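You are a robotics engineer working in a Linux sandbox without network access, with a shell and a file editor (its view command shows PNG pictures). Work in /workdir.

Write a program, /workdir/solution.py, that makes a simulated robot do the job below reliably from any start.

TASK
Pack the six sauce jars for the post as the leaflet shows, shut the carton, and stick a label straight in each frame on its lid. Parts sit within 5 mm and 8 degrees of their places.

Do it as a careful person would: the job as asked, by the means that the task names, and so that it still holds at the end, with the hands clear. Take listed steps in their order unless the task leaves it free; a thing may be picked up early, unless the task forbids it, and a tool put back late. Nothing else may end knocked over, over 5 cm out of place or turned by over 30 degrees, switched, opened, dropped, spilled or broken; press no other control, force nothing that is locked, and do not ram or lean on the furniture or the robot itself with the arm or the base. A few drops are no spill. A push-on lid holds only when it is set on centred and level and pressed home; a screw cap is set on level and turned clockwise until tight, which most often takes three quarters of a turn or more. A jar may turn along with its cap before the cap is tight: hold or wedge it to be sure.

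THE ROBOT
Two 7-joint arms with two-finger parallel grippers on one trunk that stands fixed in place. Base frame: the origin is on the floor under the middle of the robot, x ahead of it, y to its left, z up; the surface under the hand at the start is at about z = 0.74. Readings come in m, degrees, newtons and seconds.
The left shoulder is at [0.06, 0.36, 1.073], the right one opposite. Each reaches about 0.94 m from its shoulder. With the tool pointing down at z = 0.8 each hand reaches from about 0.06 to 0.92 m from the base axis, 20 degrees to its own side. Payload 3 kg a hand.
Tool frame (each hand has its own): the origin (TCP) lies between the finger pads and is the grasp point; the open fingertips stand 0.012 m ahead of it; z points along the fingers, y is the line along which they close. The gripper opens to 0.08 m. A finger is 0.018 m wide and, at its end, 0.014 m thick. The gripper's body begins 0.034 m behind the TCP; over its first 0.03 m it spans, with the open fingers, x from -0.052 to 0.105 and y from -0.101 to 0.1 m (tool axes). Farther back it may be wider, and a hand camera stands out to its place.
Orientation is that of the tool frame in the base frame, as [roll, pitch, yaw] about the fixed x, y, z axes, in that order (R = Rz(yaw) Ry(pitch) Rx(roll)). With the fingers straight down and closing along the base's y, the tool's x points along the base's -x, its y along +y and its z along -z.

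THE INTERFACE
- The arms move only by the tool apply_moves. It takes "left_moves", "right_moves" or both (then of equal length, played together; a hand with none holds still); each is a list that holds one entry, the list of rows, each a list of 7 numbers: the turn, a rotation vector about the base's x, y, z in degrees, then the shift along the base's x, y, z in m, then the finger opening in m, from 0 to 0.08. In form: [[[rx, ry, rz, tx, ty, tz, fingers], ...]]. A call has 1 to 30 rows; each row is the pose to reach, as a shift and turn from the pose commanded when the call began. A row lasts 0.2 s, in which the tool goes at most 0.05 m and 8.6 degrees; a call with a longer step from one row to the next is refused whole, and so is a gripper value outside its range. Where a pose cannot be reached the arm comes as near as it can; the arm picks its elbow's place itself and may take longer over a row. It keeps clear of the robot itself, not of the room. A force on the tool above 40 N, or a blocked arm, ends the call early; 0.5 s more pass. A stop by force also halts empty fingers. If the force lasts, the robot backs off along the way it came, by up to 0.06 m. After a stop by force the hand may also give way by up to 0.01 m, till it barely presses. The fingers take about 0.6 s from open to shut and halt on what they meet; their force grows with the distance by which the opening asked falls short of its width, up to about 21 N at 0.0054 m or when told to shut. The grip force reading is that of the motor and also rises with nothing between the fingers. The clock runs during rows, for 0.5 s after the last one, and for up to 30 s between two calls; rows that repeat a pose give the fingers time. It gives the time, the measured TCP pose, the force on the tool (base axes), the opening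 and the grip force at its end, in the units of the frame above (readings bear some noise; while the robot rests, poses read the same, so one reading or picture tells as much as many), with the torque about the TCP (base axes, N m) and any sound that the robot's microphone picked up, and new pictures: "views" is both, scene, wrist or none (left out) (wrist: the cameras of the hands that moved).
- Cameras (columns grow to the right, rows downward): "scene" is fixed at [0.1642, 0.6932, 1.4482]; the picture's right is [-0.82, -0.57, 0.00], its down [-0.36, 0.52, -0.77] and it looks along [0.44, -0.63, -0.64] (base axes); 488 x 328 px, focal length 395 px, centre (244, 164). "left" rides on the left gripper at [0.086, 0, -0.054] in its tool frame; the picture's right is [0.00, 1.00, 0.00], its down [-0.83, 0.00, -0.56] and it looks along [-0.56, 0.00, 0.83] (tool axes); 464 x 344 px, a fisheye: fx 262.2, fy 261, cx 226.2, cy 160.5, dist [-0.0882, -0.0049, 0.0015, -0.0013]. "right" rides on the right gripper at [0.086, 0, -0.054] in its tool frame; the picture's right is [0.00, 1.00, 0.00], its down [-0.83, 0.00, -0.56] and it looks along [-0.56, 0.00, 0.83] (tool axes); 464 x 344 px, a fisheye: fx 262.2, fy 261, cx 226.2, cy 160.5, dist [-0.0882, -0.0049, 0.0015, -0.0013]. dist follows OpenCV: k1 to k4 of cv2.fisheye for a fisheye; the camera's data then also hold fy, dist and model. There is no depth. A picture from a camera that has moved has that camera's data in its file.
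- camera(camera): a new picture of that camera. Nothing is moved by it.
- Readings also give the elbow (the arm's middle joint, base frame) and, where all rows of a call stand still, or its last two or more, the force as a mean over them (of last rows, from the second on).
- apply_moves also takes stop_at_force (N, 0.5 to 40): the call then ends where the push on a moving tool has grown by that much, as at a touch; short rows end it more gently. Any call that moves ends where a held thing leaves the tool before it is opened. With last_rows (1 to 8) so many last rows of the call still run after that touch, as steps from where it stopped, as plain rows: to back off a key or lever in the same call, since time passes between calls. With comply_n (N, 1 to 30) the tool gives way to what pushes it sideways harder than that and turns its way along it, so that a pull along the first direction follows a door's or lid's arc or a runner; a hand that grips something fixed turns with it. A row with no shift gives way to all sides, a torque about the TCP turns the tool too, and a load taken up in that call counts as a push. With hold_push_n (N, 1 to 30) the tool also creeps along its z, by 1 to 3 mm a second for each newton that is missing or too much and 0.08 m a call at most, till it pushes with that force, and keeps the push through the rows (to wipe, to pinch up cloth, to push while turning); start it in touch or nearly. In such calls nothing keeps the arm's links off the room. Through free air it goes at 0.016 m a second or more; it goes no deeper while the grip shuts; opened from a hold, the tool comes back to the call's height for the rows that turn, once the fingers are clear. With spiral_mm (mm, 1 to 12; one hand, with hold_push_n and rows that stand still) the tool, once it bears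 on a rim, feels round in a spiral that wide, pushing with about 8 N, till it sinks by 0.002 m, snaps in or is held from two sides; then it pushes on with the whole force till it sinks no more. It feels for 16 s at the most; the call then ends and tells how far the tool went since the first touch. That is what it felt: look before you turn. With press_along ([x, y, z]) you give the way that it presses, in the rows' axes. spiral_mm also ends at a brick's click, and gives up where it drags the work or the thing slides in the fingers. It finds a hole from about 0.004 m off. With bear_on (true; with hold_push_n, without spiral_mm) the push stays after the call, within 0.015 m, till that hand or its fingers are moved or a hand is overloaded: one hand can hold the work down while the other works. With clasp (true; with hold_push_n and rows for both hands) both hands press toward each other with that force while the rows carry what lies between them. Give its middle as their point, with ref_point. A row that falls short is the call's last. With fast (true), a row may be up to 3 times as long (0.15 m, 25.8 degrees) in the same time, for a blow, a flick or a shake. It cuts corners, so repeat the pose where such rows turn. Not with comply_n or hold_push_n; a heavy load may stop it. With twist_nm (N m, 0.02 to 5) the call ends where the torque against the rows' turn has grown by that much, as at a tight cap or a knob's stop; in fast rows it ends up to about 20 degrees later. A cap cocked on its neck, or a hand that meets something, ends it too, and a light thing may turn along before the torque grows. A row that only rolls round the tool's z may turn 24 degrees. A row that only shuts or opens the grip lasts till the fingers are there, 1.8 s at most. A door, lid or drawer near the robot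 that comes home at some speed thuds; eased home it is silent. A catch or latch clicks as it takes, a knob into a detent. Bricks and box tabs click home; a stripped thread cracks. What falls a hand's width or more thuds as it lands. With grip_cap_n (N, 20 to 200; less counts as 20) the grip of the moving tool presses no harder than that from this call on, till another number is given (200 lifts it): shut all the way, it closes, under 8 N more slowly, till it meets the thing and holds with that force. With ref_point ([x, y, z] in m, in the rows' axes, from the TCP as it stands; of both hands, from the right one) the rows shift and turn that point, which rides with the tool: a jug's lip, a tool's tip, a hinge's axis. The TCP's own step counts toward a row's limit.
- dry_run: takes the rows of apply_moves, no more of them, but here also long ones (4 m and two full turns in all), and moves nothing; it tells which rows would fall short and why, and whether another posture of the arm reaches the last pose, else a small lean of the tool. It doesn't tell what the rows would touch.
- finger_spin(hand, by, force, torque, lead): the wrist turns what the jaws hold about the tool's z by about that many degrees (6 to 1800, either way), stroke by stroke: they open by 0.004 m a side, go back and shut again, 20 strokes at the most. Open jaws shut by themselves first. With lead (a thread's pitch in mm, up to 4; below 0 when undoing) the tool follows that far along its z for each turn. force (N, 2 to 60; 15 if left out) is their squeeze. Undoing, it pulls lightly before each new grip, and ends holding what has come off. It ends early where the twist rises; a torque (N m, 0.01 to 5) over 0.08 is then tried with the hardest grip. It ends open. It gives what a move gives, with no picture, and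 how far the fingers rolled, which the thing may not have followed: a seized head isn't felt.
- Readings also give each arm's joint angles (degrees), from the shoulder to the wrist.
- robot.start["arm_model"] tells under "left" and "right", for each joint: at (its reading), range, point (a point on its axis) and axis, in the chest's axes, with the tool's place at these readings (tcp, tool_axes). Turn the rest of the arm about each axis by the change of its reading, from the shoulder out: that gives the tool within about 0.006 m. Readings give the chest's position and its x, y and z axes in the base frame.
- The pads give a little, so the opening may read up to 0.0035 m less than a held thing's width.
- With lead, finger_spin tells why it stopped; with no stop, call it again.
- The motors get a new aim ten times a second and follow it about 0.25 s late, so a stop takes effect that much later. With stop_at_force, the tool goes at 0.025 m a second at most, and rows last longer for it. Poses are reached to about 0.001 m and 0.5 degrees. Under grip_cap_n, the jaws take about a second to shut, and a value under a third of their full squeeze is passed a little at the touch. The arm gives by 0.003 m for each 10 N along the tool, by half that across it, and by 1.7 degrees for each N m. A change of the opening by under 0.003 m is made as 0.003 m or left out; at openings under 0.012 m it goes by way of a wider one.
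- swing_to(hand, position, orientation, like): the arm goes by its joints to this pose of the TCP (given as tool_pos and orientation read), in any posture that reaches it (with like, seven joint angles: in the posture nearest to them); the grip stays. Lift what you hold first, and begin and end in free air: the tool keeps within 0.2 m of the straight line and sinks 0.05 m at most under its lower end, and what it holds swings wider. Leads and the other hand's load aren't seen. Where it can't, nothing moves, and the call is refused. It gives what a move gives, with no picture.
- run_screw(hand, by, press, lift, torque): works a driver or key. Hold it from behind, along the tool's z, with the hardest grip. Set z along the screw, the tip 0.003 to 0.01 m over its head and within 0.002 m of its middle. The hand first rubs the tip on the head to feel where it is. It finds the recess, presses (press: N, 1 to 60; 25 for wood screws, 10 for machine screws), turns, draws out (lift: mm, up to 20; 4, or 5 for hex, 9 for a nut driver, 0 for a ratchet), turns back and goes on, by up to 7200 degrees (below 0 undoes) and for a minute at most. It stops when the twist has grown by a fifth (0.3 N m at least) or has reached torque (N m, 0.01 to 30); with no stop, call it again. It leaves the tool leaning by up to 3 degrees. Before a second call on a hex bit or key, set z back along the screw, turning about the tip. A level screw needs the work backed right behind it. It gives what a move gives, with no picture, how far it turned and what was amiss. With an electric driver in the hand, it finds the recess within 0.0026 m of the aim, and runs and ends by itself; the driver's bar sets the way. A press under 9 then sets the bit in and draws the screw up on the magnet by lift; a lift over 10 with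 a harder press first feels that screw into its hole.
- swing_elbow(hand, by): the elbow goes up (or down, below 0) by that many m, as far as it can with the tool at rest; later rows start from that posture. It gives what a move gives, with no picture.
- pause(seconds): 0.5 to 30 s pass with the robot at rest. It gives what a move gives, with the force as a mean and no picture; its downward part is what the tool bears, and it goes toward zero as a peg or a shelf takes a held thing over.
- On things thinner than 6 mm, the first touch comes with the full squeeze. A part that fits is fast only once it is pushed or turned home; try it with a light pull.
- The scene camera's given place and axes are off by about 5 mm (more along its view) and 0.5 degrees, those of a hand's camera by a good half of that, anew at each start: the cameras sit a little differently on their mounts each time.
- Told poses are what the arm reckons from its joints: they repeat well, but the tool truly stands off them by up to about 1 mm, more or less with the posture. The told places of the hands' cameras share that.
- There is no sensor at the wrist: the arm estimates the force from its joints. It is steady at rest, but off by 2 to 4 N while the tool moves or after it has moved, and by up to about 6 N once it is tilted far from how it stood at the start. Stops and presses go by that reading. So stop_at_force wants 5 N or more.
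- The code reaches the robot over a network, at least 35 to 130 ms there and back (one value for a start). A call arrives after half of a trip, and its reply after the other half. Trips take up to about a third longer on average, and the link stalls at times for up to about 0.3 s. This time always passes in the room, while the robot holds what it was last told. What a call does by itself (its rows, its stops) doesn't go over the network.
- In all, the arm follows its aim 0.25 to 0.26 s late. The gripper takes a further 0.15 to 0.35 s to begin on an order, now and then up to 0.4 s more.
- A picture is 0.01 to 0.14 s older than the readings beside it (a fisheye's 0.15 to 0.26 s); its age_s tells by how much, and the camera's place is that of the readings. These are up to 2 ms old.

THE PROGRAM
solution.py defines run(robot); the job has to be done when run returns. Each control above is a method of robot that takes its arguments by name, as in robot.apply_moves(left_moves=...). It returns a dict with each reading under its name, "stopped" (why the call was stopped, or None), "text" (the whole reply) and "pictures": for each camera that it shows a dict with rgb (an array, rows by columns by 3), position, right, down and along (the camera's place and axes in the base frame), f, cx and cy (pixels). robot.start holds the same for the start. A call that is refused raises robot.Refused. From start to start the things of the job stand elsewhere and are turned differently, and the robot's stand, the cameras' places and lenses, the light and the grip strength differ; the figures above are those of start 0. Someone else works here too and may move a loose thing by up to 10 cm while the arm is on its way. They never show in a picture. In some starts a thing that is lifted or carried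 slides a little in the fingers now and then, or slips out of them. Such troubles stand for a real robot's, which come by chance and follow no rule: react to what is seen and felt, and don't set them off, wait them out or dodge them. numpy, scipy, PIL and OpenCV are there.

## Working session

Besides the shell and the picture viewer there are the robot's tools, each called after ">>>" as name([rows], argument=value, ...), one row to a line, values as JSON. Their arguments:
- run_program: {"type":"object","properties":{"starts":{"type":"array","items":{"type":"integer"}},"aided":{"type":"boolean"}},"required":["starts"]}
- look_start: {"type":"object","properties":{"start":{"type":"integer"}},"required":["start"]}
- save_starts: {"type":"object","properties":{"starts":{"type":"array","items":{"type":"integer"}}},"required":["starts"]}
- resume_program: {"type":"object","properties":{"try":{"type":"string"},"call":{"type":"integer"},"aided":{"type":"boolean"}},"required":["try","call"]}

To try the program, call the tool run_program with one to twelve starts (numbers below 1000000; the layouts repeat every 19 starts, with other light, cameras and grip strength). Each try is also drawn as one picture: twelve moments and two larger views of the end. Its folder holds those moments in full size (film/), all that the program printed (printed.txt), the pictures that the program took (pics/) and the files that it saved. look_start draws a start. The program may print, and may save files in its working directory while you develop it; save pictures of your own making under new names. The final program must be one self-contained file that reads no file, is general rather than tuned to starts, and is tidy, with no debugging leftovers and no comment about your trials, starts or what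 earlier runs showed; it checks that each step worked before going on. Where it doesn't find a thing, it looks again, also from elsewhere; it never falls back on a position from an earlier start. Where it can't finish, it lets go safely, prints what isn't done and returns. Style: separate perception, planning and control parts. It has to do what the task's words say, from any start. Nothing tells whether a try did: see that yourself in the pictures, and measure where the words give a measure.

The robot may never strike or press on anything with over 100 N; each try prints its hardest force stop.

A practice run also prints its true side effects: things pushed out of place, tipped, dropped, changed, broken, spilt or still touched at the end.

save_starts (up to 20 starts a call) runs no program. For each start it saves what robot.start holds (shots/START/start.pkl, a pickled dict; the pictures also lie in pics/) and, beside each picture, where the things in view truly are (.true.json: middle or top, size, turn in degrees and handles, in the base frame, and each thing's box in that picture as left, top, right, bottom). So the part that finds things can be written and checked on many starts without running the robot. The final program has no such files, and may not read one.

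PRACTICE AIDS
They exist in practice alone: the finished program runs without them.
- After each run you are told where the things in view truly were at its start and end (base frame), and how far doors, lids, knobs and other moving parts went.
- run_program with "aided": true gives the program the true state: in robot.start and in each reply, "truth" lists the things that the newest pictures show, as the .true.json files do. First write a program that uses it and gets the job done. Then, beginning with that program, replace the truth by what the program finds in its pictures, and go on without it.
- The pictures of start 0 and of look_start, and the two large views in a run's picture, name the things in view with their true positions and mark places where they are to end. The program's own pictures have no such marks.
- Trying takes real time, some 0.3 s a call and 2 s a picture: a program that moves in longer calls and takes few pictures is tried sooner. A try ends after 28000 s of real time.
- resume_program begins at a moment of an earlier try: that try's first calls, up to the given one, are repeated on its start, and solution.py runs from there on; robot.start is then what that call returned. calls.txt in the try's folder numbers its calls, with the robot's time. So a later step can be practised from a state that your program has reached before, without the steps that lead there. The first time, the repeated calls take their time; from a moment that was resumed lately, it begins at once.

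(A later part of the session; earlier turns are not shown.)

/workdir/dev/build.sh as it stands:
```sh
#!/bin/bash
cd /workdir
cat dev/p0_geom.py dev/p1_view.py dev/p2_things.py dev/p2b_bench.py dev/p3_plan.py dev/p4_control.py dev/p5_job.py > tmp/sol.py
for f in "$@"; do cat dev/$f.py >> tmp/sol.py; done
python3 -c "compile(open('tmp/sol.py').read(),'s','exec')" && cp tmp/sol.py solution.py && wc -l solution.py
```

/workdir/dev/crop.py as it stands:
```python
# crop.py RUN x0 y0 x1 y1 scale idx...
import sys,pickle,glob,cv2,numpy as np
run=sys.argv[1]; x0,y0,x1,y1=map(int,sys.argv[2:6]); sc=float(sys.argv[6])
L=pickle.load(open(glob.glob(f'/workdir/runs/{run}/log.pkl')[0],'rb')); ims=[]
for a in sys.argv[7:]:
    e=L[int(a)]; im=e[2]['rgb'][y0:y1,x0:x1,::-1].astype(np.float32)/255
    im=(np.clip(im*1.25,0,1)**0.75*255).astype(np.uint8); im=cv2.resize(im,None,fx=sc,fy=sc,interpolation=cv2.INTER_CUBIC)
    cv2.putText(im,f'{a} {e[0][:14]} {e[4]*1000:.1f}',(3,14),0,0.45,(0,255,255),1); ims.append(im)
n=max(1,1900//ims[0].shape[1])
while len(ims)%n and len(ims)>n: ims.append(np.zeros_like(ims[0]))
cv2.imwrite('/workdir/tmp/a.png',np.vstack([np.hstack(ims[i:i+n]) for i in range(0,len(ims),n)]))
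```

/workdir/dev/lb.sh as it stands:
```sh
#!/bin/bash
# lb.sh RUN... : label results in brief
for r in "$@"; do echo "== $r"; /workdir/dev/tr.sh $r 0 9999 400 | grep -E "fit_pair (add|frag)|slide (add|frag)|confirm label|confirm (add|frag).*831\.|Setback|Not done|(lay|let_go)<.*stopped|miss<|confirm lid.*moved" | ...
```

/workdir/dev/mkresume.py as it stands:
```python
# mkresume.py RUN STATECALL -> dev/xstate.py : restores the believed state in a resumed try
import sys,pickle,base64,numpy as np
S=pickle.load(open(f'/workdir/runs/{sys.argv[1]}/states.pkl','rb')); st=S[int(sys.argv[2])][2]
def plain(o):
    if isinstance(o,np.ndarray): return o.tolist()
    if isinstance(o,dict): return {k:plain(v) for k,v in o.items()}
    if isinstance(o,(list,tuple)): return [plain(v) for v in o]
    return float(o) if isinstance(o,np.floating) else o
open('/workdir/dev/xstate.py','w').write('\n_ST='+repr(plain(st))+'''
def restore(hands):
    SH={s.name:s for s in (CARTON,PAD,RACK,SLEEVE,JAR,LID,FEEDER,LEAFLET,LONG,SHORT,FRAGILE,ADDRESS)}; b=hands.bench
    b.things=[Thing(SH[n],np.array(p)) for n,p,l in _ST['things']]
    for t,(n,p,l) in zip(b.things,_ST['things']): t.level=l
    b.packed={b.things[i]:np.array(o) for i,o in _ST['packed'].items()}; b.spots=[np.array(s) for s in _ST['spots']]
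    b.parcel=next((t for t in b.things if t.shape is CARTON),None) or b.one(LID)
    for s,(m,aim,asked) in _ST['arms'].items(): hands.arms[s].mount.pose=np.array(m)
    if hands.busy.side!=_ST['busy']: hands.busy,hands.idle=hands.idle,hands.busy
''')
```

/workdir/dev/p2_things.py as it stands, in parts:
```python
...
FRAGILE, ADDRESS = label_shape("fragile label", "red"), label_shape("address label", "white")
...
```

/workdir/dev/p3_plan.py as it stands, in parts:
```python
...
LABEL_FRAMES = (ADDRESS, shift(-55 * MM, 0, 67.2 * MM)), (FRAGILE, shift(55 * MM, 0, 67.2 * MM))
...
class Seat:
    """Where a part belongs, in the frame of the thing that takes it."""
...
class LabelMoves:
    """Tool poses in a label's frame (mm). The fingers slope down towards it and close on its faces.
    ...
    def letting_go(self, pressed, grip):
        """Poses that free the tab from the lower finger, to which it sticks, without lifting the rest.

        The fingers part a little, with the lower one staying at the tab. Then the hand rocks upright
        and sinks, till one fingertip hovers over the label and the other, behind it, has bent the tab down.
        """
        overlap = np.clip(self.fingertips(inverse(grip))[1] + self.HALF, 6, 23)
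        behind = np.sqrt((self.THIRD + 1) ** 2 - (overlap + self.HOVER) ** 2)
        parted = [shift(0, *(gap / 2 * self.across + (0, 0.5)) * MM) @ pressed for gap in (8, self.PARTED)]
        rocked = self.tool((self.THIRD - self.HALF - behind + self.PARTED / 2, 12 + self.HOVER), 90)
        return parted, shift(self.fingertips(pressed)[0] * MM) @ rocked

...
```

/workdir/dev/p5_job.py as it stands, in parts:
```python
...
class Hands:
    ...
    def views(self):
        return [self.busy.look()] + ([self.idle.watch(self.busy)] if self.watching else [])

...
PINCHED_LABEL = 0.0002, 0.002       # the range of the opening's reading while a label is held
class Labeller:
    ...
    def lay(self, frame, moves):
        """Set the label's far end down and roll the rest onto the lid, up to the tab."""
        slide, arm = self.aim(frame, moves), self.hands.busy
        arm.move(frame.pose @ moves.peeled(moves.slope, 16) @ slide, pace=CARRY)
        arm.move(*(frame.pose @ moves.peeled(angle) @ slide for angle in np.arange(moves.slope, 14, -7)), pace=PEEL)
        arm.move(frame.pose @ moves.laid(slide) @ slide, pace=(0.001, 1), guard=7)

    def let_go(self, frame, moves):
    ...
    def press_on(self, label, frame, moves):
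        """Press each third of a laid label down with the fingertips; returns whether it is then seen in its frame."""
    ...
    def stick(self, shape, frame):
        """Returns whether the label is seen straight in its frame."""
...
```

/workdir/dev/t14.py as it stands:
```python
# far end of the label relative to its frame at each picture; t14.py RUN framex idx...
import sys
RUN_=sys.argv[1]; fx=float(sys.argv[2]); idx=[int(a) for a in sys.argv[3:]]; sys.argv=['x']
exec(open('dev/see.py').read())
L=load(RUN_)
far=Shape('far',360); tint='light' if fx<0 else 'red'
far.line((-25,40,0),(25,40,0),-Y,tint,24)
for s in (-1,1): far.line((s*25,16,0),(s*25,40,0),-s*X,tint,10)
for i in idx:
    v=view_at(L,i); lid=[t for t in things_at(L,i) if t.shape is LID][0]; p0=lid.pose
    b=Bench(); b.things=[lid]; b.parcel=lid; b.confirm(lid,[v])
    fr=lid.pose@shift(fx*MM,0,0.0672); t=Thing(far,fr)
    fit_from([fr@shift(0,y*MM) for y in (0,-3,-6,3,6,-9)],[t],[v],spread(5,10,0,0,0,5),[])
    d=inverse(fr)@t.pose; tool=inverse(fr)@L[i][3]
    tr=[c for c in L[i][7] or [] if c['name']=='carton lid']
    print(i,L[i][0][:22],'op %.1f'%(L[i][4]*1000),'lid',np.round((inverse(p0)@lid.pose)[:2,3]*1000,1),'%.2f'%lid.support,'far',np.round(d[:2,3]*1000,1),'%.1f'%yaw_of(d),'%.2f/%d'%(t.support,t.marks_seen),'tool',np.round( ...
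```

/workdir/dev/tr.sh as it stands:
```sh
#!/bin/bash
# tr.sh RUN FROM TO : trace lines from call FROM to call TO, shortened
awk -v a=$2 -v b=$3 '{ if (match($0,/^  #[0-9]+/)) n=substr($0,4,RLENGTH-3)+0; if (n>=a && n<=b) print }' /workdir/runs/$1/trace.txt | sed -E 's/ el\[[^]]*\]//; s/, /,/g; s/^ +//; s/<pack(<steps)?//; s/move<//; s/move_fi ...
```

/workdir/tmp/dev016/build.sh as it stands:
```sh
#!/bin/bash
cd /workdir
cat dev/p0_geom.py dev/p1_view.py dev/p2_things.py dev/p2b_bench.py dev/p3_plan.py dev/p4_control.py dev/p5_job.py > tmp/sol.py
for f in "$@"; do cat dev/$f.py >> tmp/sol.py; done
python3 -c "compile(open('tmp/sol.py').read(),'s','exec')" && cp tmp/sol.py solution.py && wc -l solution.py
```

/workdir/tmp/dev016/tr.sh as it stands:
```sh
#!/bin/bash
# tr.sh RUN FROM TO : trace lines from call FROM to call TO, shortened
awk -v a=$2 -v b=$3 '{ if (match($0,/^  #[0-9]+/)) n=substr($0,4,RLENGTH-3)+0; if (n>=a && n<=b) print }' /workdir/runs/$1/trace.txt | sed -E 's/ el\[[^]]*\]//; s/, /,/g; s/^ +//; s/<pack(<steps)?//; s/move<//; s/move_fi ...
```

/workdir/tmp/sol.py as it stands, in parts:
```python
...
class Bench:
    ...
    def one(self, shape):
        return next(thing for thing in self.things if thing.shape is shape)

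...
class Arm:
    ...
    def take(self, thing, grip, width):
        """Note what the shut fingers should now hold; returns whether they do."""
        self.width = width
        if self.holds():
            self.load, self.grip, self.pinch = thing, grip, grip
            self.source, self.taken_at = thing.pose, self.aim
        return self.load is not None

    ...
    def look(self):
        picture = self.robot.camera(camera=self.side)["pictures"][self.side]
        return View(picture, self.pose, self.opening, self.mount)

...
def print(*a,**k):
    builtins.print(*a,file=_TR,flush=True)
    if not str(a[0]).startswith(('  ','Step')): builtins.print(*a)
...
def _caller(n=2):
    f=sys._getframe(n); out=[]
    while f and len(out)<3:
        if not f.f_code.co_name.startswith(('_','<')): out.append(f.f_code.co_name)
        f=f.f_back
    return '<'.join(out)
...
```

```bash
cd /workdir; dev/lb.sh 026_start13; python3 dev/t14.py 026_start13 -55 2 3 4 5 6 7 | cut -c1-140; grep PIC runs/026_start13/trace.txt | tail -14
```

```text
== 026_start13
fit_pair address label sup 0.98/57  TRUE-est [0.2,-0.4,-0.1] yaw -0.4
slide address label [-1.1 0.1 -7.8 | 0 0.4 0]
confirm address label sup 1.00/73  moved [-0.3 -0.3 0 | 0 0 0.4] TRUE-est [0.6,-0.3,-0.2] yaw 0.4
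fit_pair fragile label sup 0.96/56  TRUE-est [0.7,0.2,-0.7] yaw -0.6
slide fragile label [-0.8 0 -0.2 | 0 0.3 -0.1]
confirm fragile label sup 1.00/144  moved [-0.4 1.1 0 | 0 0 -0.4] TRUE-est [0.5,-0.3,-0.2] yaw 0.2
2 move<let_go<leaflet_st op 0.3 lid [0.2 0.5] 0.82 far [1.  1.3] 0.0 1.00/44 tool [ -1.1 -19.7  18.1] [0.627, 0.05, 0.815]
3 set_fingers<let_go<lea op 8.8 lid [0.5 0.8] 0.83 far [0.3 0.6] -0.1 1.00/41 tool [ -1.1 -16.2  19.4] [0.627, 0.049, 0.815]
4 set_fingers<let_go<lea op 25.9 lid [0.7 0.5] 0.84 far [0.1 0.4] -0.0 1.00/28 tool [-1.4 -7.1 23.3] [0.627, 0.049, 0.815]
5 move<let_go<leaflet_st op 25.9 lid [0.1 0.7] 0.80 far [0.4 0.2] 0.4 1.00/31 tool [ -0.9 -14.   13.4] [0.627, 0.049, 0.815]
6 set_fingers<let_go<lea op 59.8 lid [0.2 0.7] 0.79 far [0. 0.] -0.3 1.00/21 tool [ -1.  -14.   13.4] [0.627, 0.049, 0.815]
7 move<let_go<leaflet_st op 59.8 lid [0.3 0.3] 0.92 far [0. 0.] 0.8 1.00/44 tool [ -0.7 -14.  103.5] [0.627, 0.049, 0.815]
  #33 PIC 9 l views<press_on<leaflet_steps
  #34 PIC 10 r watch<views<press_on
  #37 PIC 11 l locate<approach<peel
  #51 PIC 12 l views<locate_parcel<aim
  #52 PIC 13 r watch<views<locate_parcel
  #57 PIC 14 l move<let_go<stick
  #59 PIC 15 l set_fingers<let_go<stick
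  #61 PIC 16 l set_fingers<let_go<stick
  #63 PIC 17 l move<let_go<stick
  #65 PIC 18 l set_fingers<let_go<stick
  #67 PIC 19 l move<let_go<stick
  #69 PIC 20 l set_fingers<let_go<stick
  #80 PIC 21 l views<press_on<stick
  #81 PIC 22 r watch<views<press_on
```

```bash
cd /workdir; sed -i 's/overlap = np.clip(self.fingertips(inverse(grip))\[1\] + self.HALF, 6, 23)/overlap = np.clip(self.fingertips(inverse(grip))[1] + self.HALF, 6, 23)/' dev/p3_plan.py; dev/build.sh tail xl
```

```text
2006 solution.py
```

>>> run_program(starts=[23,2,8,28,29,30], aided=true)

```text
start 23: the program ran to its end; ended at 284 s after 128 calls; force stops 0; side effects: none; picture: runs/027_start23/film.png
truly, at the start (base frame, m): jar carton middle [0.608, 0.007, 0.763], turned -90.0 degrees; foam pad middle [0.408, 0.02, 0.745], turned 119.0 degrees; long divider middle [0.435, 0.236, 0.764], turned -124.0 degrees; short divider middle [0.4, 0.26, 0.764], turned -124.0 degrees; short divider middle [0.365, 0.284, 0.764], turned -124.0 degrees; net sleeve middle [0.367, -0.157, 0.764], turned 97.0 degrees; sauce jar middle [0.601, 0.173, 0.775], turned -14.0 degrees; net sleeve middle [0.339, -0.24, 0.764], turned 29.0 degrees; sauce jar middle [0.542, -0.195, 0.775], turned -105.0 degrees; net sleeve middle [0.358, -0.328, 0.764], turned 120.0 degrees; sauce jar middle [0.592, -0.333, 0.775], turned 23.0 degrees; net sleeve middle [0.452, -0.144, 0.764], turned 138.0 degrees; sauce jar middle [0.677, -0.165, 0.775], turned -77.0 degrees; net sleeve middle [0.433, -0.245, 0.764], turned 172.0 degrees; sauce jar middle [0.679, -0.234, 0.775], turned -78.0 degrees; net sleeve middle [0.443, -0.319, 0.764], turned -175.0 degrees
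truly, at the end (base frame, m): jar carton middle [0.611, 0.006, 0.763], turned -89.0 degrees; foam pad middle [0.408, 0.02, 0.745], turned 119.0 degrees; long divider middle [0.435, 0.236, 0.764], turned -124.0 degrees; short divider middle [0.4, 0.26, 0.764], turned -124.0 degrees; short divider middle [0.365, 0.284, 0.764], turned -124.0 degrees; net sleeve middle [0.367, -0.157, 0.764], turned 97.0 degrees; sauce jar middle [0.601, 0.173, 0.775], turned -14.0 degrees; net sleeve middle [0.339, -0.24, 0.764], turned 29.0 degrees; sauce jar middle [0.542, -0.195, 0.775], turned -105.0 degrees; net sleeve middle [0.358, -0.328, 0.764], turned 120.0 degrees; sauce jar middle [0.592, -0.333, 0.775], turned 23.0 degrees; net sleeve middle [0.452, -0.144, 0.764], turned 138.0 degrees; sauce jar middle [0.677, -0.165, 0.775], turned -77.0 degrees; net sleeve middle [0.433, -0.245, 0.764], turned 172.0 degrees; sauce jar middle [0.679, -0.234, 0.775], turned -78.0 degrees; net sleeve middle [0.443, -0.319, 0.764], turned -175.0 degrees
The parcel is packed, shut and labelled.
cpu 17.431177759

start 2: the program ran to its end; ended at 280 s after 134 calls; force stops 0; side effects: none; picture: runs/027_start2/film.png
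truly, at the start (base frame, m): jar carton middle [0.713, 0.096, 0.763], turned -95.0 degrees; foam pad middle [0.516, 0.138, 0.745], turned 19.0 degrees; long divider middle [0.537, 0.365, 0.764], turned -88.0 degrees; short divider middle [0.495, 0.363, 0.764], turned -88.0 degrees; short divider middle [0.453, 0.362, 0.764], turned -88.0 degrees; net sleeve middle [0.447, -0.027, 0.764], turned -41.0 degrees; sauce jar middle [0.646, -0.06, 0.775], turned -145.0 degrees; net sleeve middle [0.421, -0.134, 0.764], turned 24.0 degrees; sauce jar middle [0.611, -0.155, 0.775], turned -109.0 degrees; net sleeve middle [0.527, -0.24, 0.764], turned 11.0 degrees; sauce jar middle [0.615, -0.234, 0.775], turned -96.0 degrees; net sleeve middle [0.545, -0.069, 0.764], turned -172.0 degrees; sauce jar middle [0.76, -0.052, 0.775], turned -83.0 degrees; net sleeve middle [0.512, -0.156, 0.764], turned 45.0 degrees; sauce jar middle [0.689, -0.165, 0.775], turned -45.0 degrees; net sleeve middle [0.823, -0.221, 0.764], turned -137.0 degrees
truly, at the end (base frame, m): jar carton middle [0.716, 0.095, 0.763], turned -95.0 degrees; foam pad middle [0.516, 0.138, 0.745], turned 19.0 degrees; long divider middle [0.537, 0.365, 0.764], turned -88.0 degrees; short divider middle [0.495, 0.363, 0.764], turned -88.0 degrees; short divider middle [0.453, 0.362, 0.764], turned -88.0 degrees; net sleeve middle [0.447, -0.027, 0.764], turned -41.0 degrees; sauce jar middle [0.646, -0.06, 0.775], turned -145.0 degrees; net sleeve middle [0.421, -0.134, 0.764], turned 24.0 degrees; sauce jar middle [0.611, -0.155, 0.775], turned -109.0 degrees; net sleeve middle [0.527, -0.24, 0.764], turned 11.0 degrees; sauce jar middle [0.615, -0.234, 0.775], turned -96.0 degrees; net sleeve middle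 [0.545, -0.069, 0.764], turned -172.0 degrees; sauce jar middle [0.76, -0.052, 0.775], turned -83.0 degrees; net sleeve middle [0.512, -0.156, 0.764], turned 45.0 degrees; sauce jar middle [0.689, -0.165, 0.775], turned -45.0 degrees; net sleeve middle [0.823, -0.221, 0.764], turned -137.0 degrees
The parcel is packed, shut and labelled.
cpu 19.259885368

start 8: the program ran to its end; ended at 284 s after 128 calls; force stops 0; side effects: none; picture: runs/027_start8/film.png
truly, at the start (base frame, m): jar carton middle [0.735, 0.11, 0.763], turned -91.0 degrees; foam pad middle [0.565, 0.115, 0.745], turned -94.0 degrees; long divider middle [0.547, 0.371, 0.764], turned -70.0 degrees; short divider middle [0.508, 0.356, 0.764], turned -70.0 degrees; short divider middle [0.468, 0.341, 0.764], turned -70.0 degrees; net sleeve middle [0.52, -0.043, 0.764], turned -4.0 degrees; sauce jar middle [0.923, -0.201, 0.775], turned -33.0 degrees; net sleeve middle [0.462, -0.188, 0.764], turned 94.0 degrees; sauce jar middle [0.682, -0.136, 0.775], turned -108.0 degrees; net sleeve middle [0.43, -0.043, 0.764], turned 170.0 degrees; sauce jar middle [0.638, -0.213, 0.775], turned -154.0 degrees; net sleeve middle [0.625, -0.05, 0.764], turned -118.0 degrees; sauce jar middle [0.718, -0.048, 0.775], turned 82.0 degrees; net sleeve middle [0.551, -0.14, 0.764], turned 143.0 degrees; sauce jar middle [0.802, -0.101, 0.775], turned -134.0 degrees; net sleeve middle [0.543, -0.24, 0.764], turned 173.0 degrees
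truly, at the end (base frame, m): jar carton middle [0.739, 0.109, 0.763], turned -91.0 degrees; foam pad middle [0.565, 0.115, 0.745], turned -94.0 degrees; long divider middle [0.547, 0.371, 0.764], turned -70.0 degrees; short divider middle [0.508, 0.356, 0.764], turned -70.0 degrees; short divider middle [0.468, 0.341, 0.764], turned -70.0 degrees; net sleeve middle [0.52, -0.043, 0.764], turned -4.0 degrees; sauce jar middle [0.923, -0.201, 0.775], turned -33.0 degrees; net sleeve middle [0.462, -0.188, 0.764], turned 94.0 degrees; sauce jar middle [0.682, -0.136, 0.775], turned -108.0 degrees; net sleeve middle [0.43, -0.043, 0.764], turned 170.0 degrees; sauce jar middle [0.638, -0.213, 0.775], turned -154.0 degrees; net sleeve middle [0.625, -0.05, 0.764], turned -118.0 degrees; sauce jar middle [0.718, -0.048, 0.775], turned 82.0 degrees; net sleeve middle [0.551, -0.14, 0.764], turned 143.0 degrees; sauce jar middle [0.802, -0.101, 0.775], turned -134.0 degrees; net sleeve middle [0.543, -0.24, 0.764], turned 173.0 degrees
The parcel is packed, shut and labelled.
cpu 17.951724127

start 28: the program ran to its end; ended at 284 s after 131 calls; force stops 0; side effects: none; picture: runs/027_start28/film.png
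truly, at the start (base frame, m): jar carton middle [0.615, 0.16, 0.763], turned -89.0 degrees; foam pad middle [0.416, 0.18, 0.745], turned -103.0 degrees; long divider middle [0.459, 0.421, 0.764], turned -68.0 degrees; short divider middle [0.42, 0.405, 0.764], turned -68.0 degrees; short divider middle [0.381, 0.39, 0.764], turned -68.0 degrees; net sleeve middle [0.36, 0.014, 0.764], turned 97.0 degrees; sauce jar middle [0.566, -0.003, 0.775], turned -138.0 degrees; net sleeve middle [0.342, -0.101, 0.764], turned -3.0 degrees; sauce jar middle [0.542, -0.104, 0.775], turned -127.0 degrees; net sleeve middle [0.373, -0.183, 0.764], turned -7.0 degrees; sauce jar middle [0.545, -0.194, 0.775], turned 142.0 degrees; net sleeve middle [0.445, 0.021, 0.764], turned 93.0 degrees; sauce jar middle [0.651, -0.011, 0.775], turned -81.0 degrees; net sleeve middle [0.43, -0.075, 0.764], turned 149.0 degrees; sauce jar middle [0.642, -0.082, 0.775], turned -54.0 degrees; net sleeve middle [0.449, -0.188, 0.764], turned -173.0 degrees
truly, at the end (base frame, m): jar carton middle [0.616, 0.16, 0.763], turned -90.0 degrees; foam pad middle [0.416, 0.18, 0.745], turned -103.0 degrees; long divider middle [0.459, 0.421, 0.764], turned -68.0 degrees; short divider middle [0.42, 0.405, 0.764], turned -68.0 degrees; short divider middle [0.381, 0.39, 0.764], turned -68.0 degrees; net sleeve middle [0.36, 0.014, 0.764], turned 97.0 degrees; sauce jar middle [0.566, -0.003, 0.775], turned -138.0 degrees; net sleeve middle [0.342, -0.101, 0.764], turned -3.0 degrees; sauce jar middle [0.542, -0.104, 0.775], turned -127.0 degrees; net sleeve middle [0.373, -0.183, 0.764], turned -7.0 degrees; sauce jar middle [0.545, -0.194, 0.775], turned 142.0 degrees; net sleeve middle [0.445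, 0.021, 0.764], turned 93.0 degrees; sauce jar middle [0.651, -0.011, 0.775], turned -81.0 degrees; net sleeve middle [0.43, -0.075, 0.764], turned 149.0 degrees; sauce jar middle [0.642, -0.082, 0.775], turned -54.0 degrees; net sleeve middle [0.449, -0.188, 0.764], turned -173.0 degrees
The parcel is packed, shut and labelled.
cpu 18.769485524

start 29: the program ran to its end; ended at 281 s after 131 calls; force stops 0; side effects: none; picture: runs/027_start29/film.png
truly, at the start (base frame, m): jar carton middle [0.607, 0.062, 0.763], turned -91.0 degrees; foam pad middle [0.416, 0.097, 0.745], turned -106.0 degrees; long divider middle [0.476, 0.314, 0.764], turned -81.0 degrees; short divider middle [0.434, 0.307, 0.764], turned -81.0 degrees; short divider middle [0.393, 0.301, 0.764], turned -81.0 degrees; net sleeve middle [0.357, -0.067, 0.764], turned 93.0 degrees; sauce jar middle [0.536, -0.104, 0.775], turned -159.0 degrees; net sleeve middle [0.35, -0.185, 0.764], turned 109.0 degrees; sauce jar middle [0.529, -0.249, 0.775], turned 90.0 degrees; net sleeve middle [0.364, -0.272, 0.764], turned 111.0 degrees; sauce jar middle [0.523, -0.311, 0.775], turned -89.0 degrees; net sleeve middle [0.441, -0.064, 0.764], turned 152.0 degrees; sauce jar middle [0.618, -0.166, 0.775], turned 13.0 degrees; net sleeve middle [0.442, -0.169, 0.764], turned 135.0 degrees; sauce jar middle [0.69, -0.256, 0.775], turned -3.0 degrees; net sleeve middle [0.442, -0.257, 0.764], turned -175.0 degrees
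truly, at the end (base frame, m): jar carton middle [0.608, 0.06, 0.763], turned -92.0 degrees; foam pad middle [0.416, 0.097, 0.745], turned -106.0 degrees; long divider middle [0.476, 0.314, 0.764], turned -81.0 degrees; short divider middle [0.434, 0.307, 0.764], turned -81.0 degrees; short divider middle [0.393, 0.301, 0.764], turned -81.0 degrees; net sleeve middle [0.357, -0.067, 0.764], turned 93.0 degrees; sauce jar middle [0.536, -0.104, 0.775], turned -159.0 degrees; net sleeve middle [0.35, -0.185, 0.764], turned 109.0 degrees; sauce jar middle [0.529, -0.249, 0.775], turned 90.0 degrees; net sleeve middle [0.364, -0.272, 0.764], turned 111.0 degrees; sauce jar middle [0.523, -0.311, 0.775], turned -89.0 degrees; net sleeve middle [0.441, -0.064, 0.764], turned 152.0 degrees; sauce jar middle [0.618, -0.166, 0.775], turned 13.0 degrees; net sleeve middle [0.442, -0.169, 0.764], turned 135.0 degrees; sauce jar middle [0.69, -0.256, 0.775], turned -3.0 degrees; net sleeve middle [0.442, -0.257, 0.764], turned -175.0 degrees
The parcel is packed, shut and labelled.
cpu 18.76566395

start 30: the program ran to its end; ended at 296 s after 143 calls; force stops 0; side effects: none; picture: runs/027_start30/film.png
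truly, at the start (base frame, m): jar carton middle [0.677, -0.034, 0.763], turned -96.0 degrees; foam pad middle [0.497, -0.06, 0.745], turned 93.0 degrees; long divider middle [0.553, 0.176, 0.764], turned -77.0 degrees; short divider middle [0.512, 0.167, 0.764], turned -77.0 degrees; short divider middle [0.471, 0.158, 0.764], turned -77.0 degrees; net sleeve middle [0.462, -0.2, 0.764], turned 94.0 degrees; sauce jar middle [0.649, -0.205, 0.775], turned -140.0 degrees; net sleeve middle [0.453, -0.283, 0.764], turned -115.0 degrees; sauce jar middle [0.648, -0.293, 0.775], turned -117.0 degrees; net sleeve middle [0.494, -0.38, 0.764], turned 115.0 degrees; sauce jar middle [0.662, -0.371, 0.775], turned 95.0 degrees; net sleeve middle [0.548, -0.208, 0.764], turned 133.0 degrees; sauce jar middle [0.746, -0.196, 0.775], turned -75.0 degrees; net sleeve middle [0.552, -0.296, 0.764], turned 158.0 degrees; sauce jar middle [0.746, -0.282, 0.775], turned -54.0 degrees; net sleeve middle [0.584, -0.38, 0.764], turned 160.0 degrees
truly, at the end (base frame, m): jar carton middle [0.651, -0.051, 0.763], turned -103.0 degrees; foam pad middle [0.496, -0.06, 0.745], turned 93.0 degrees; long divider middle [0.553, 0.176, 0.764], turned -77.0 degrees; short divider middle [0.512, 0.167, 0.764], turned -77.0 degrees; short divider middle [0.471, 0.158, 0.764], turned -77.0 degrees; net sleeve middle [0.462, -0.2, 0.764], turned 94.0 degrees; sauce jar middle [0.649, -0.205, 0.775], turned -140.0 degrees; net sleeve middle [0.453, -0.283, 0.764], turned -115.0 degrees; sauce jar middle [0.648, -0.293, 0.775], turned -117.0 degrees; net sleeve middle [0.494, -0.38, 0.764], turned 115.0 degrees; sauce jar middle [0.662, -0.371, 0.775], turned 95.0 degrees; net sleeve middle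 [0.548, -0.208, 0.764], turned 133.0 degrees; sauce jar middle [0.746, -0.196, 0.775], turned -75.0 degrees; net sleeve middle [0.552, -0.296, 0.764], turned 158.0 degrees; sauce jar middle [0.746, -0.282, 0.775], turned -54.0 degrees; net sleeve middle [0.584, -0.38, 0.764], turned 160.0 degrees
Not done: the fragile label is not seen straight in its frame.
cpu 19.325030363
```

```bash
cd /workdir; dev/lb.sh $(cd runs; ls -d 027_*)
```

```text
== 027_start2
   lid moved 1.0 0.4 0 | 0 0 0.4
fit_pair address label sup 0.95/55 
slide address label [-0.4 0 -0.4 | 0 0.1 0]
#73 t149.7 l lay<stick n16 [697.3 152.2 853.0 | 159.9 0.3 85.0] F[0.9,-0.4,1.3] op0.0004 gf43.4 STOP
   lid moved -0.3 1.7 0 | 0 0.0 -0.1
confirm address label sup 1.00/78  moved [0 -0.4 0 | 0 0 0.3]
fit_pair fragile label sup 0.95/57 
slide fragile label [1.8 0 -5.0 | 0 -1.9 -0.1]
   lid moved 0.3 1.2 0 | 0 0 -0.4
confirm fragile label sup 1.00/99  moved [0.5 -0.8 0 | 0 0 0.5]
== 027_start23
   lid moved -2.1 1.8 0 | 0 0.0 -0.3
fit_pair address label sup 1.00/50 
slide address label [-0.4 0 0.5 | 0 0 0]
   lid moved 0.3 2.3 0 | 0 0 0.2
confirm address label sup 1.00/75  moved [0.1 -0.2 0 | 0 0 -0.9]
confirm fragile label sup 1.00/72  moved [-2.3 4.8 0 | 0 0 -1.4]
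fit_pair fragile label sup 0.97/58 
slide fragile label [-1.5 0 -0.9 | 0 0.6 -0.1]
   lid moved 0.6 1.6 0 | 0 0 0.2
confirm fragile label sup 1.00/144  moved [0 0.6 0 | 0 0.0 -1.0]
== 027_start28
   lid moved -1.6 1.0 0 | 0 0.0 0
fit_pair address label sup 0.94/53 
slide address label [-0.3 0 -5.4 | 0 -0.5 0]
confirm address label sup 1.00/79  moved [-0.2 -0.5 0 | 0 0 0.3]
fit_pair fragile label sup 0.97/58 
slide fragile label [-0.1 0 0.4 | 0 -0.5 0]
   lid moved 1.0 -1.2 0 | 0 0 -0.7
confirm fragile label sup 1.00/102  moved [-0.7 0.6 0 | 0 0.0 -0.1]
== 027_start29
   lid moved -1.3 -0.4 0 | 0 0.0 0
fit_pair address label sup 0.91/47 
slide address label [-1.7 0 0.2 | 0 0.7 -0.1]
#70 t147.7 l lay<stick n16 [587.3 118.3 853.5 | 159.7 0.8 89.0] F[0.6,1.1,1.9] op0.0004 gf24.1 STOP
   lid moved 0.3 1.5 0 | 0 0 -0.4
confirm address label sup 0.99/72  moved [-0.7 0 0 | 0 0 0.5]
fit_pair fragile label sup 0.98/55 
slide fragile label [-1.5 0 -6.7 | 0 0.2 -0.2]
   lid moved 2.1 -1.6 0 | 0 0 -0.9
confirm fragile label sup 1.00/144  moved [-0.4 0 0.0 | 0 0 0.2]
== 027_start30
   lid moved -1.4 0.7 0 | 0 0.0 -0.4
fit_pair address label sup 0.94/53 
slide address label [-1.2 0 -5.3 | 0 0.0 -0.1]
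   lid moved 0.5 1.2 0 | 0 0 0
confirm address label sup 1.00/77  moved [-0.8 -0.1 0 | 0 0 -0.2]
fit_pair fragile label sup 0.93/54 
slide fragile label [0.6 -0.1 -1.2 | 0 -0.4 -0.1]
confirm fragile label -> False sup 0.11/97  moved [0 0.0 0 | 0 0.0 0]
confirm fragile label -> False sup 0.15/97  moved [0 0.0 0 | 0 0.0 0]
Not done: the fragile label is not seen straight in its frame.
== 027_start8
   lid moved -0.6 1.2 0 | 0 0.0 -0.1
fit_pair address label sup 0.96/56 
slide address label [-0.4 0 0.7 | 0 -0.1 -0.1]
   lid moved 0.5 1.8 0 | 0 0 -0.2
confirm address label sup 1.00/76  moved [0 -0.8 0 | 0 0 -0.3]
fit_pair fragile label sup 0.97/58 
slide fragile label [0.1 0 -2.2 | 0 -0.6 -0.1]
   lid moved -0.1 2.1 0 | 0 0 0.1
confirm fragile label sup 1.00/96  moved [0.6 -0.2 0 | 0 0.0 -0.2]
```

```bash
cd /workdir; n=$(grep -m1 "stick fragile" runs/027_start30/trace.txt | awk '{print $4}' | tr -d :); dev/tr.sh 027_start30 $n 999 190 | grep -v "pinch_tab<"; ls runs/027_start30 runs/027_start30/film
```

```text
confirm lid -> True sup 0.79/244 [678.2 -32.9 764.0 | 0 0 -96.0] moved [0.5 1.2 0 | 0 0 0]
confirm address label -> True sup 1.00/77 [684.0 22.7 831.2 | 0 0 -96.2] moved [-0.8 -0.1 0 | 0 0 -0.2]
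Step: the fragile label.
STATE after call 89: stick fragile label
#90 t187.3 r travel<use n14 [419.7 -460.2 1040.0 | 180 0.1 179.8] e[-0.3,-0.2,0] F[0.8,0.7,-0.9] op0.0801 gf0.1 
#91 t190.2 l travel<approach n11 [828.0 252.0 884.6 | 150.0 -0.1 73.7] e[-0.2,0.4,-0.2] F[1.9,1.0,-1.0] op0.0444 gf0.2 
#92 PIC 27 l locate<approach<peel
confirm fragile label -> True sup 1.00/72 [862.1 243.7 826.0 | 0 0.0 -106.6] moved [-1.9 1.1 0 | 0 0 -0.3]
#103 t214.7 l peel<stick n30 [863.6 243.5 923.4 | 150.0 0.1 73.5] e[0.4,0.1,0.2] F[0.2,-0.5,0] op0.0003 gf39.3 
#104 t220.4 l travel<aim n24 [672.5 -87.6 922.6 | 180 0.1 83.9] e[0,0,-0.6] F[0.7,1.7,-0.7] op0.0003 gf38.8 
#105 t224.1 r travel<post_watcher n15 [477.0 -226.3 981.4 | 180 36.8 -140.2] e[-0.3,0.2,-0.3] F[-1.8,-1.8,0.6] op0.0801 gf0.0 
#106 PIC 28 l views<locate_parcel<aim
confirm lid -> True sup 0.76/259 [678.9 -32.8 764.0 | 0 0 -96.2] moved [-0.2 0.6 0 | 0 0 -0.2]
fit_pair fragile label -> True sup 0.93/54 [672.4 -87.3 886.3 | -90.1 -0.5 -96.0] moved [-0.4 -1.2 -0.1 | 0 -0.1 -0.4]
fit_pair lid -> True sup 0.74/259 [678.9 -32.8 764.0 | 0 0 -96.2]
slide fragile label [0.6 -0.1 -1.2 | 0 -0.4 -0.1]
#108 t226.4 l lay<stick n6 [686.4 -90.1 919.2 | 160.1 -0.3 83.7] e[-0.3,-0.5,0.1] F[0.9,1.2,-0.6] op0.0003 gf38.9 
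#109 t232.4 l lay<stick n27 [653.5 -85.4 862.5 | 160.2 -0.3 83.6] e[-0.1,0.6,0.1] F[1.1,0.3,0.7] op0.0003 gf39.4 
#110 t236.2 l lay<stick n16 [652.7 -86.4 852.5 | 159.6 -0.2 84.0] e[0.6,-0.5,3.4] F[2.2,0.5,4.8] op0.0003 gf38.9 
#111 t237.0 l let_go<stick n1 [652.8 -86.5 852.1 | 159.6 -0.2 84.0] e[0.5,-0.5,2.0] F[2.5,0.2,4.4] op0.0003 gf39.3 
#112 t239.0 l set_fingers<let_go<stick n3 [655.6 -86.5 852.3 | 159.6 -0.3 84.0] e[-0.8,0.3,-2.1] F[1.5,1.0,-1.2] op0.009 gf0.8 
#113 t240.3 l set_fingers<let_go<stick n3 [664.9 -87.7 856.8 | 159.6 -0.3 84.0] e[0.1,0,-0.6] F[1.5,0.4,0.8] op0.0258 gf0.4 
#114 t245.5 l let_go<stick n23 [651.3 -85.6 843.8 | 180 0 83.8] e[0.1,0.6,-1.2] F[1.2,0.7,-0.5] op0.0258 gf0.4 
#115 t246.9 l set_fingers<let_go<stick n2 [651.4 -85.4 843.7 | 180 0 83.8] e[0.2,0.6,-0.9] F[1.7,1.1,-0.8] op0.06 gf0.0 
#116 t250.3 l let_go<stick n14 [650.8 -86.0 933.7 | 180 0 83.8] e[-0.5,-0.2,-0.7] F[2.8,1.3,-1.1] op0.06 gf0.0 
#117 t251.9 l set_fingers<let_go<stick n2 [650.9 -86.0 933.7 | 180 0 83.8] e[-0.2,-0.1,-0.5] F[2.8,1.2,-1.0] op0.0 gf30.3 
#118 t254.1 l press_on<stick n8 [700.8 -91.3 861.1 | 180 0.1 83.8] e[1.3,-0.9,11.9] F[-1.0,0.5,17.0] op0.0 gf30.7 
#119 t255.9 l press_on<stick n10 [701.3 -91.9 863.3 | 180 0 83.9] e[1.8,-1.5,26.1] F[0.8,-0.3,4.5] op0.0 gf30.2 ["stopped in row 6 (left hand): the force on the tool changed by as much as wa
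#120 t257.3 l press_on<stick n4 [698.8 -89.1 864.6 | 180 -0.1 83.9] e[-0.7,1.3,-3.6] F[1.6,0.1,1.3] op0.0 gf30.2 
#121 t259.1 l press_on<stick n6 [674.7 -87.5 862.3 | 180 0 84.0] e[1.7,0,13.1] F[-1.1,3.4,21.9] op0.0 gf30.6 
#122 t260.6 l press_on<stick n10 [676.6 -87.6 863.5 | 179.4 0.1 84.0] e[3.6,-0.1,26.3] F[3.2,-0.8,1.4] op0.0 gf30.6 ["stopped in row 5 (left hand): the force on the tool changed by as much a
#123 t262.0 l press_on<stick n4 [672.1 -87.4 865.8 | 180 0.1 84.0] e[-0.9,0.1,-2.4] F[1.9,0.3,-2.1] op0.0 gf30.5 
#124 t263.7 l press_on<stick n6 [647.8 -85.3 859.0 | 179.4 -0.1 83.6] e[1.4,-0.7,9.8] F[-1.2,3.8,17.2] op0.0 gf30.3 
#125 t265.4 l press_on<stick n10 [648.6 -85.8 861.1 | 178.7 0.2 83.6] e[2.2,-1.2,23.9] F[0.5,1.0,6.2] op0.0 gf30.5 ["stopped in row 6 (left hand): the force on the tool changed by as much as
#126 t266.8 l press_on<stick n4 [646.9 -84.3 864.7 | -179.6 -0.2 83.6] e[0.5,0.3,-3.5] F[1.5,0,-0.6] op0.0 gf30.3 
#127 t268.2 l press_on<stick n4 [672.5 -87.5 900.5 | -179.6 -0.2 84.0] e[-0.5,0,-2.7] F[1.1,1.3,-1.6] op0.0 gf30.6 
#128 PIC 30 l views<press_on<stick
confirm lid -> False sup 0.21/262 [678.9 -32.8 764.0 | 0 0 -96.2] moved [0 0.0 0 | 0 0.0 0]
confirm fragile label -> False sup 0.11/97 [673.0 -87.5 831.2 | 0 0 -96.2] moved [0 0.0 0 | 0 0.0 0]
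#130 t270.6 l press_on<stick n6 [699.4 -90.2 847.2 | 180 -0.2 84.0] e[-0.1,0.2,-2.0] F[3.1,0.1,-2.0] op0.0 gf30.5 
#131 t272.8 l press_on<stick n8 [699.7 -90.4 836.4 | 180 -0.2 84.0] e[0.2,0,-0.8] F[1.2,1.6,-1.1] op0.0 gf30.6 
#132 t275.2 l press_on<stick n9 [699.5 -90.2 867.5 | 180 0.2 83.7] e[0,0.2,-0.7] F[0.9,-0.8,-0.2] op0.0 gf30.6 
#133 t277.0 l press_on<stick n6 [674.2 -88.3 861.3 | 179.6 0.2 83.7] e[1.2,-0.8,12.1] F[-1.5,0.6,16.0] op0.0 gf30.3 
#134 t278.6 l press_on<stick n10 [676.2 -88.9 863.0 | 179.4 0.1 83.7] e[3.2,-1.4,25.8] F[-0.3,1.3,4.2] op0.0 gf29.9 ["stopped in row 5 (left hand): the force on the tool changed by as much a
#135 t280.0 l press_on<stick n4 [672.1 -87.6 864.5 | 180 0.2 83.7] e[-0.9,-0.1,-3.7] F[2.5,0.9,-0.4] op0.0 gf30.8 
#136 t281.8 l press_on<stick n6 [648.0 -85.3 858.8 | 179.2 0.2 83.8] e[1.6,-0.7,9.6] F[-1.3,3.1,17.3] op0.0 gf30.2 
#137 t283.4 l press_on<stick n10 [648.1 -85.8 861.0 | 179.2 0.2 83.8] e[1.7,-1.2,23.8] F[-0.5,3.3,7.0] op0.0 gf29.9 ["stopped in row 5 (left hand): the force on the tool changed by as much a
#138 t284.8 l press_on<stick n4 [645.1 -83.2 864.5 | -179.2 -0.1 83.8] e[-1.3,1.4,-3.7] F[2.6,0.8,-1.6] op0.0 gf29.9 
#139 t286.2 l press_on<stick n4 [671.8 -86.2 900.9 | -179.2 -0.2 83.8] e[-1.2,1.3,-2.3] F[2.2,-0.1,2.3] op0.0 gf30.4 
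#140 PIC 32 l views<press_on<stick
confirm lid -> False sup 0.17/275 [678.9 -32.8 764.0 | 0 0 -96.2] moved [0 0.0 0 | 0 0.0 0]
confirm fragile label -> False sup 0.15/97 [673.0 -87.5 831.2 | 0 0 -96.2] moved [0 0.0 0 | 0 0.0 0]
#142 t290.4 r travel<use n15 [419.3 -460.3 1040.0 | 180 -0.2 179.9] e[-0.7,-0.3,0] F[0.6,2.0,0.7] op0.0801 gf0.0 
#143 t295.6 l travel<use n23 [419.2 500.8 1038.4 | -179.4 0 -180.0] e[-0.8,0.8,-1.6] F[0.8,1.1,-0.9] op0.0798 gf0.0 
Not done: the fragile label is not seen straight in its frame.
cpu 19.325030363
runs/027_start30:
calls.txt
film
film.png
log.pkl
pics
printed.txt
solution.py
states.pkl
trace.txt

runs/027_start30/film:
00_0s.png
01_17s.png
02_47s.png
03_64s.png
04_84s.png
05_107s.png
06_128s.png
07_156s.png
08_187s.png
09_226s.png
10_265s.png
11_296s.png
```

View /workdir/runs/027_start30/film.png

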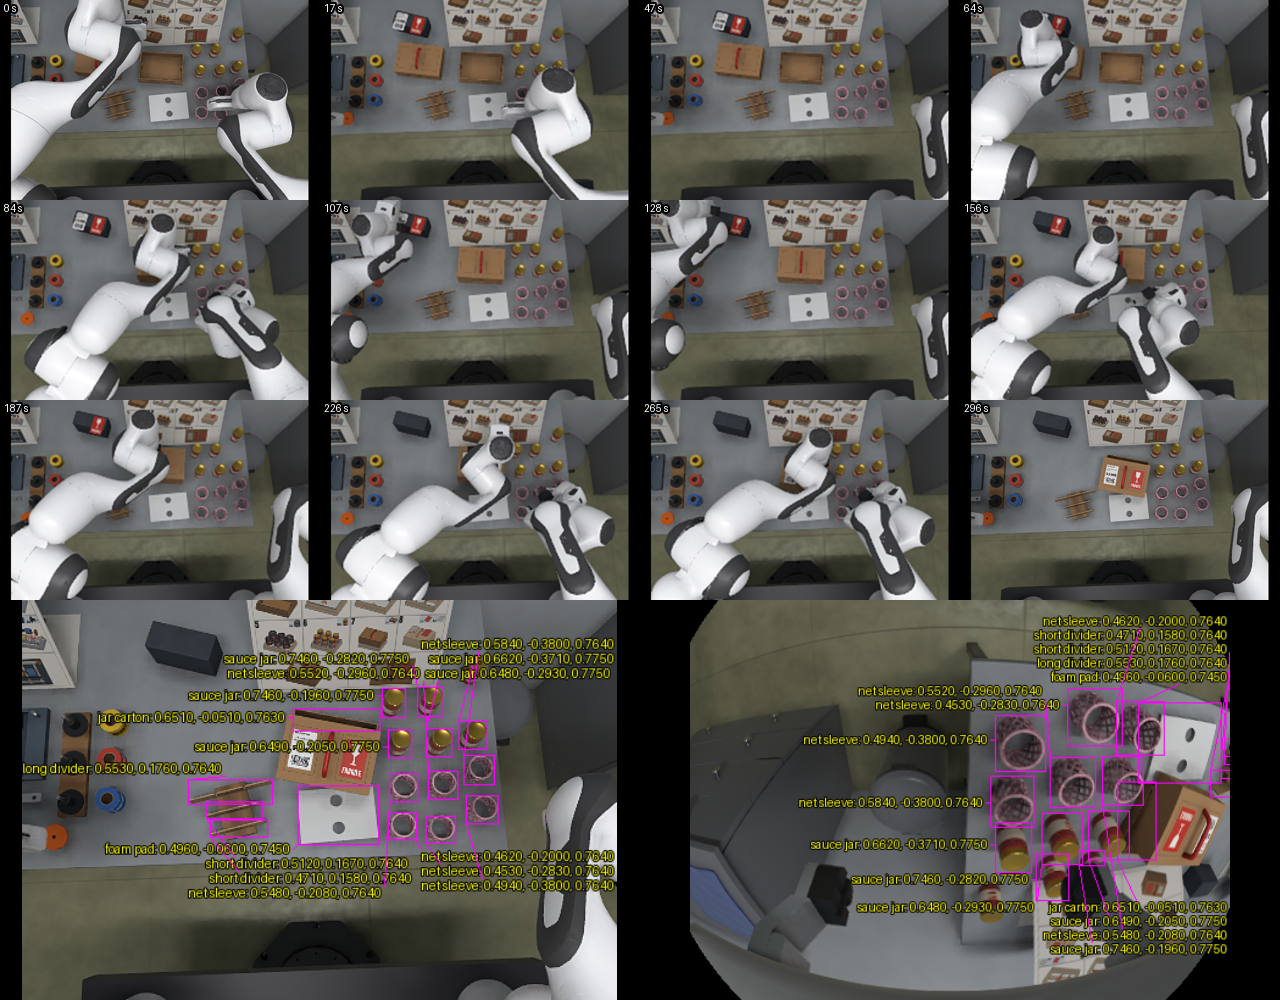

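```bash
cd /workdir; cp dev/xstate.py dev/xstate13.py; python3 dev/mkresume.py 027_start30 89; cat > dev/xl2.py <<'EOF'


_play1=Arm._play
def _play2(self,poses,openings,**kw):
    c=_caller()
    _play1(self,poses,openings,**kw)
    if 'let_go' in c: _T['packer'].views()
Arm._play=_play2
def leaflet_steps(hands, flaws):
    bench, labeller = hands.bench, Labeller(hands)
    yield "restore"
    restore(hands)
    for shape, offset in LABEL_FRAMES[1:]:
        yield f"the {shape.name}"
        if not labeller.stick(shape, Seat(bench.parcel, offset)):
            flaws.append(f"the {shape.name} is not seen straight in its frame")
EOF
dev/build.sh tail xstate xl2
```

```text
2018 solution.py
```

>>> resume_program(try="027_start30", call=89, aided=true)

```text
start 30: the program ran to its end; ended at 281 s after 56 calls; force stops 0; side effects: none; picture: runs/028_start30/film.png
truly, at the start (base frame, m): jar carton middle [0.677, -0.034, 0.763], turned -96.0 degrees; foam pad middle [0.497, -0.06, 0.745], turned 93.0 degrees; long divider middle [0.553, 0.176, 0.764], turned -77.0 degrees; short divider middle [0.512, 0.167, 0.764], turned -77.0 degrees; short divider middle [0.471, 0.158, 0.764], turned -77.0 degrees; net sleeve middle [0.462, -0.2, 0.764], turned 94.0 degrees; sauce jar middle [0.649, -0.205, 0.775], turned -140.0 degrees; net sleeve middle [0.453, -0.283, 0.764], turned -115.0 degrees; sauce jar middle [0.648, -0.293, 0.775], turned -117.0 degrees; net sleeve middle [0.494, -0.38, 0.764], turned 115.0 degrees; sauce jar middle [0.662, -0.371, 0.775], turned 95.0 degrees; net sleeve middle [0.548, -0.208, 0.764], turned 133.0 degrees; sauce jar middle [0.746, -0.196, 0.775], turned -75.0 degrees; net sleeve middle [0.552,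 -0.296, 0.764], turned 158.0 degrees; sauce jar middle [0.746, -0.282, 0.775], turned -54.0 degrees; net sleeve middle [0.584, -0.38, 0.764], turned 160.0 degrees
truly, at the end (base frame, m): jar carton middle [0.679, -0.034, 0.763], turned -96.0 degrees; foam pad middle [0.497, -0.06, 0.745], turned 93.0 degrees; long divider middle [0.553, 0.176, 0.764], turned -77.0 degrees; short divider middle [0.512, 0.167, 0.764], turned -77.0 degrees; short divider middle [0.471, 0.158, 0.764], turned -77.0 degrees; net sleeve middle [0.462, -0.2, 0.764], turned 94.0 degrees; sauce jar middle [0.649, -0.205, 0.775], turned -140.0 degrees; net sleeve middle [0.453, -0.283, 0.764], turned -115.0 degrees; sauce jar middle [0.648, -0.293, 0.775], turned -117.0 degrees; net sleeve middle [0.494, -0.38, 0.764], turned 115.0 degrees; sauce jar middle [0.662, -0.371, 0.775], turned 95.0 degrees; net sleeve middle [0.548, -0.208, 0.764], turned 133.0 degrees; sauce jar middle [0.746, -0.196, 0.775], turned -75.0 degrees; net sleeve middle [0.552, -0.296, 0.764], turned 158.0 degrees; sauce jar middle [0.746, -0.282, 0.775], turned -54.0 degrees; net sleeve middle [0.584, -0.38, 0.764], turned 160.0 degrees
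The parcel is packed, shut and labelled.
cpu 3.237788144
```

```bash
cd /workdir; dev/lb.sh 028_start30; dev/tr.sh 028_start30 0 999 150 | grep -E "lay<|let_go<" | grep -v PIC; python3 dev/crop.py 028_start30 110 20 380 270 1.7 3 5 7 9 11 13 15
```

```text
== 028_start30
fit_pair fragile label sup 1.00/53 
slide fragile label [-1.2 0 -6.6 | -0.1 0.5 -0.1]
   lid moved 0.5 1.3 0 | 0 0 0.1
confirm fragile label sup 0.99/99  moved [0.9 -0.6 0 | 0 0 -0.4]
#19 t226.5 l lay<stick n6 [688.6 -88.5 914.1 | 160.0 0.4 83.6] e[-0.1,-0.4,0.2] F[0.5,-0.6,0] op0.0003 gf39.3 
#20 t232.5 l lay<stick n27 [655.7 -84.6 857.2 | 160.1 0.4 83.7] e[0.1,-0.1,0] F[2.0,0.4,-1.3] op0.0003 gf38.9 
#21 t235.3 l lay<stick n11 [654.0 -84.4 849.3 | 160.1 0.4 83.6] e[0.2,0,0.2] F[0.8,0.4,1.1] op0.0003 gf39.1 
#22 t236.1 l let_go<stick n1 [654.0 -84.4 849.4 | 160.1 0.4 83.6] e[0.1,0,0.3] F[0.7,0.5,1.1] op0.0003 gf39.2 
#25 t237.9 l set_fingers<let_go<stick n3 [657.2 -84.9 851.2 | 160.1 0.4 83.6] e[-0.5,-0.1,0] F[0.2,0.6,0.4] op0.0087 gf0.1 
#28 t239.6 l set_fingers<let_go<stick n3 [666.2 -85.2 854.5 | 160.1 0.4 83.6] e[0.1,0.5,0.3] F[2.2,1.5,-1.0] op0.0258 gf0.1 
#31 t245.0 l let_go<stick n23 [657.6 -85.0 845.2 | 180 0.1 83.6] e[0.2,-0.1,0.2] F[2.7,0.8,-1.8] op0.0258 gf0.1 
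#34 t246.6 l set_fingers<let_go<stick n2 [657.6 -84.9 845.2 | 180 0.1 83.6] e[0.1,0,0.1] F[2.7,0.8,-1.6] op0.06 gf0.1 
#37 t250.3 l let_go<stick n14 [656.8 -85.0 934.7 | 180 0.1 83.6] e[-0.7,-0.1,-0.4] F[1.7,1.2,-0.8] op0.06 gf0.0 
#40 t252.1 l set_fingers<let_go<stick n2 [656.8 -85.0 934.5 | 180 0.1 83.6] e[-0.5,-0.1,-0.5] F[1.6,1.4,-0.7] op0.0 gf28.6 
```

```bash
cd /workdir; cat > dev/xl2.py <<'EOF'


_play1=Arm._play
def _play2(self,poses,openings,**kw):
    c=_caller()
    _play1(self,poses,openings,**kw)
    if 'let_go' in c: self.look()
Arm._play=_play2
def leaflet_steps(hands, flaws):
    bench, labeller = hands.bench, Labeller(hands)
    yield "restore"
    restore(hands)
    for a in hands.arms.values(): a.aim=a.pose
    arm=hands.busy; label=bench.one(FRAGILE); moves=LabelMoves('left',70,0); arm.asked=0.0
    assert arm.take(label,moves.grip,PINCHED_LABEL)
    frame=Seat(bench.parcel,LABEL_FRAMES[1][1])
    labeller.lay(frame,moves); labeller.let_go(frame,moves); print('straight',labeller.press_on(label,frame,moves))
EOF
dev/build.sh tail xstate xl2
```

```text
2019 solution.py
```

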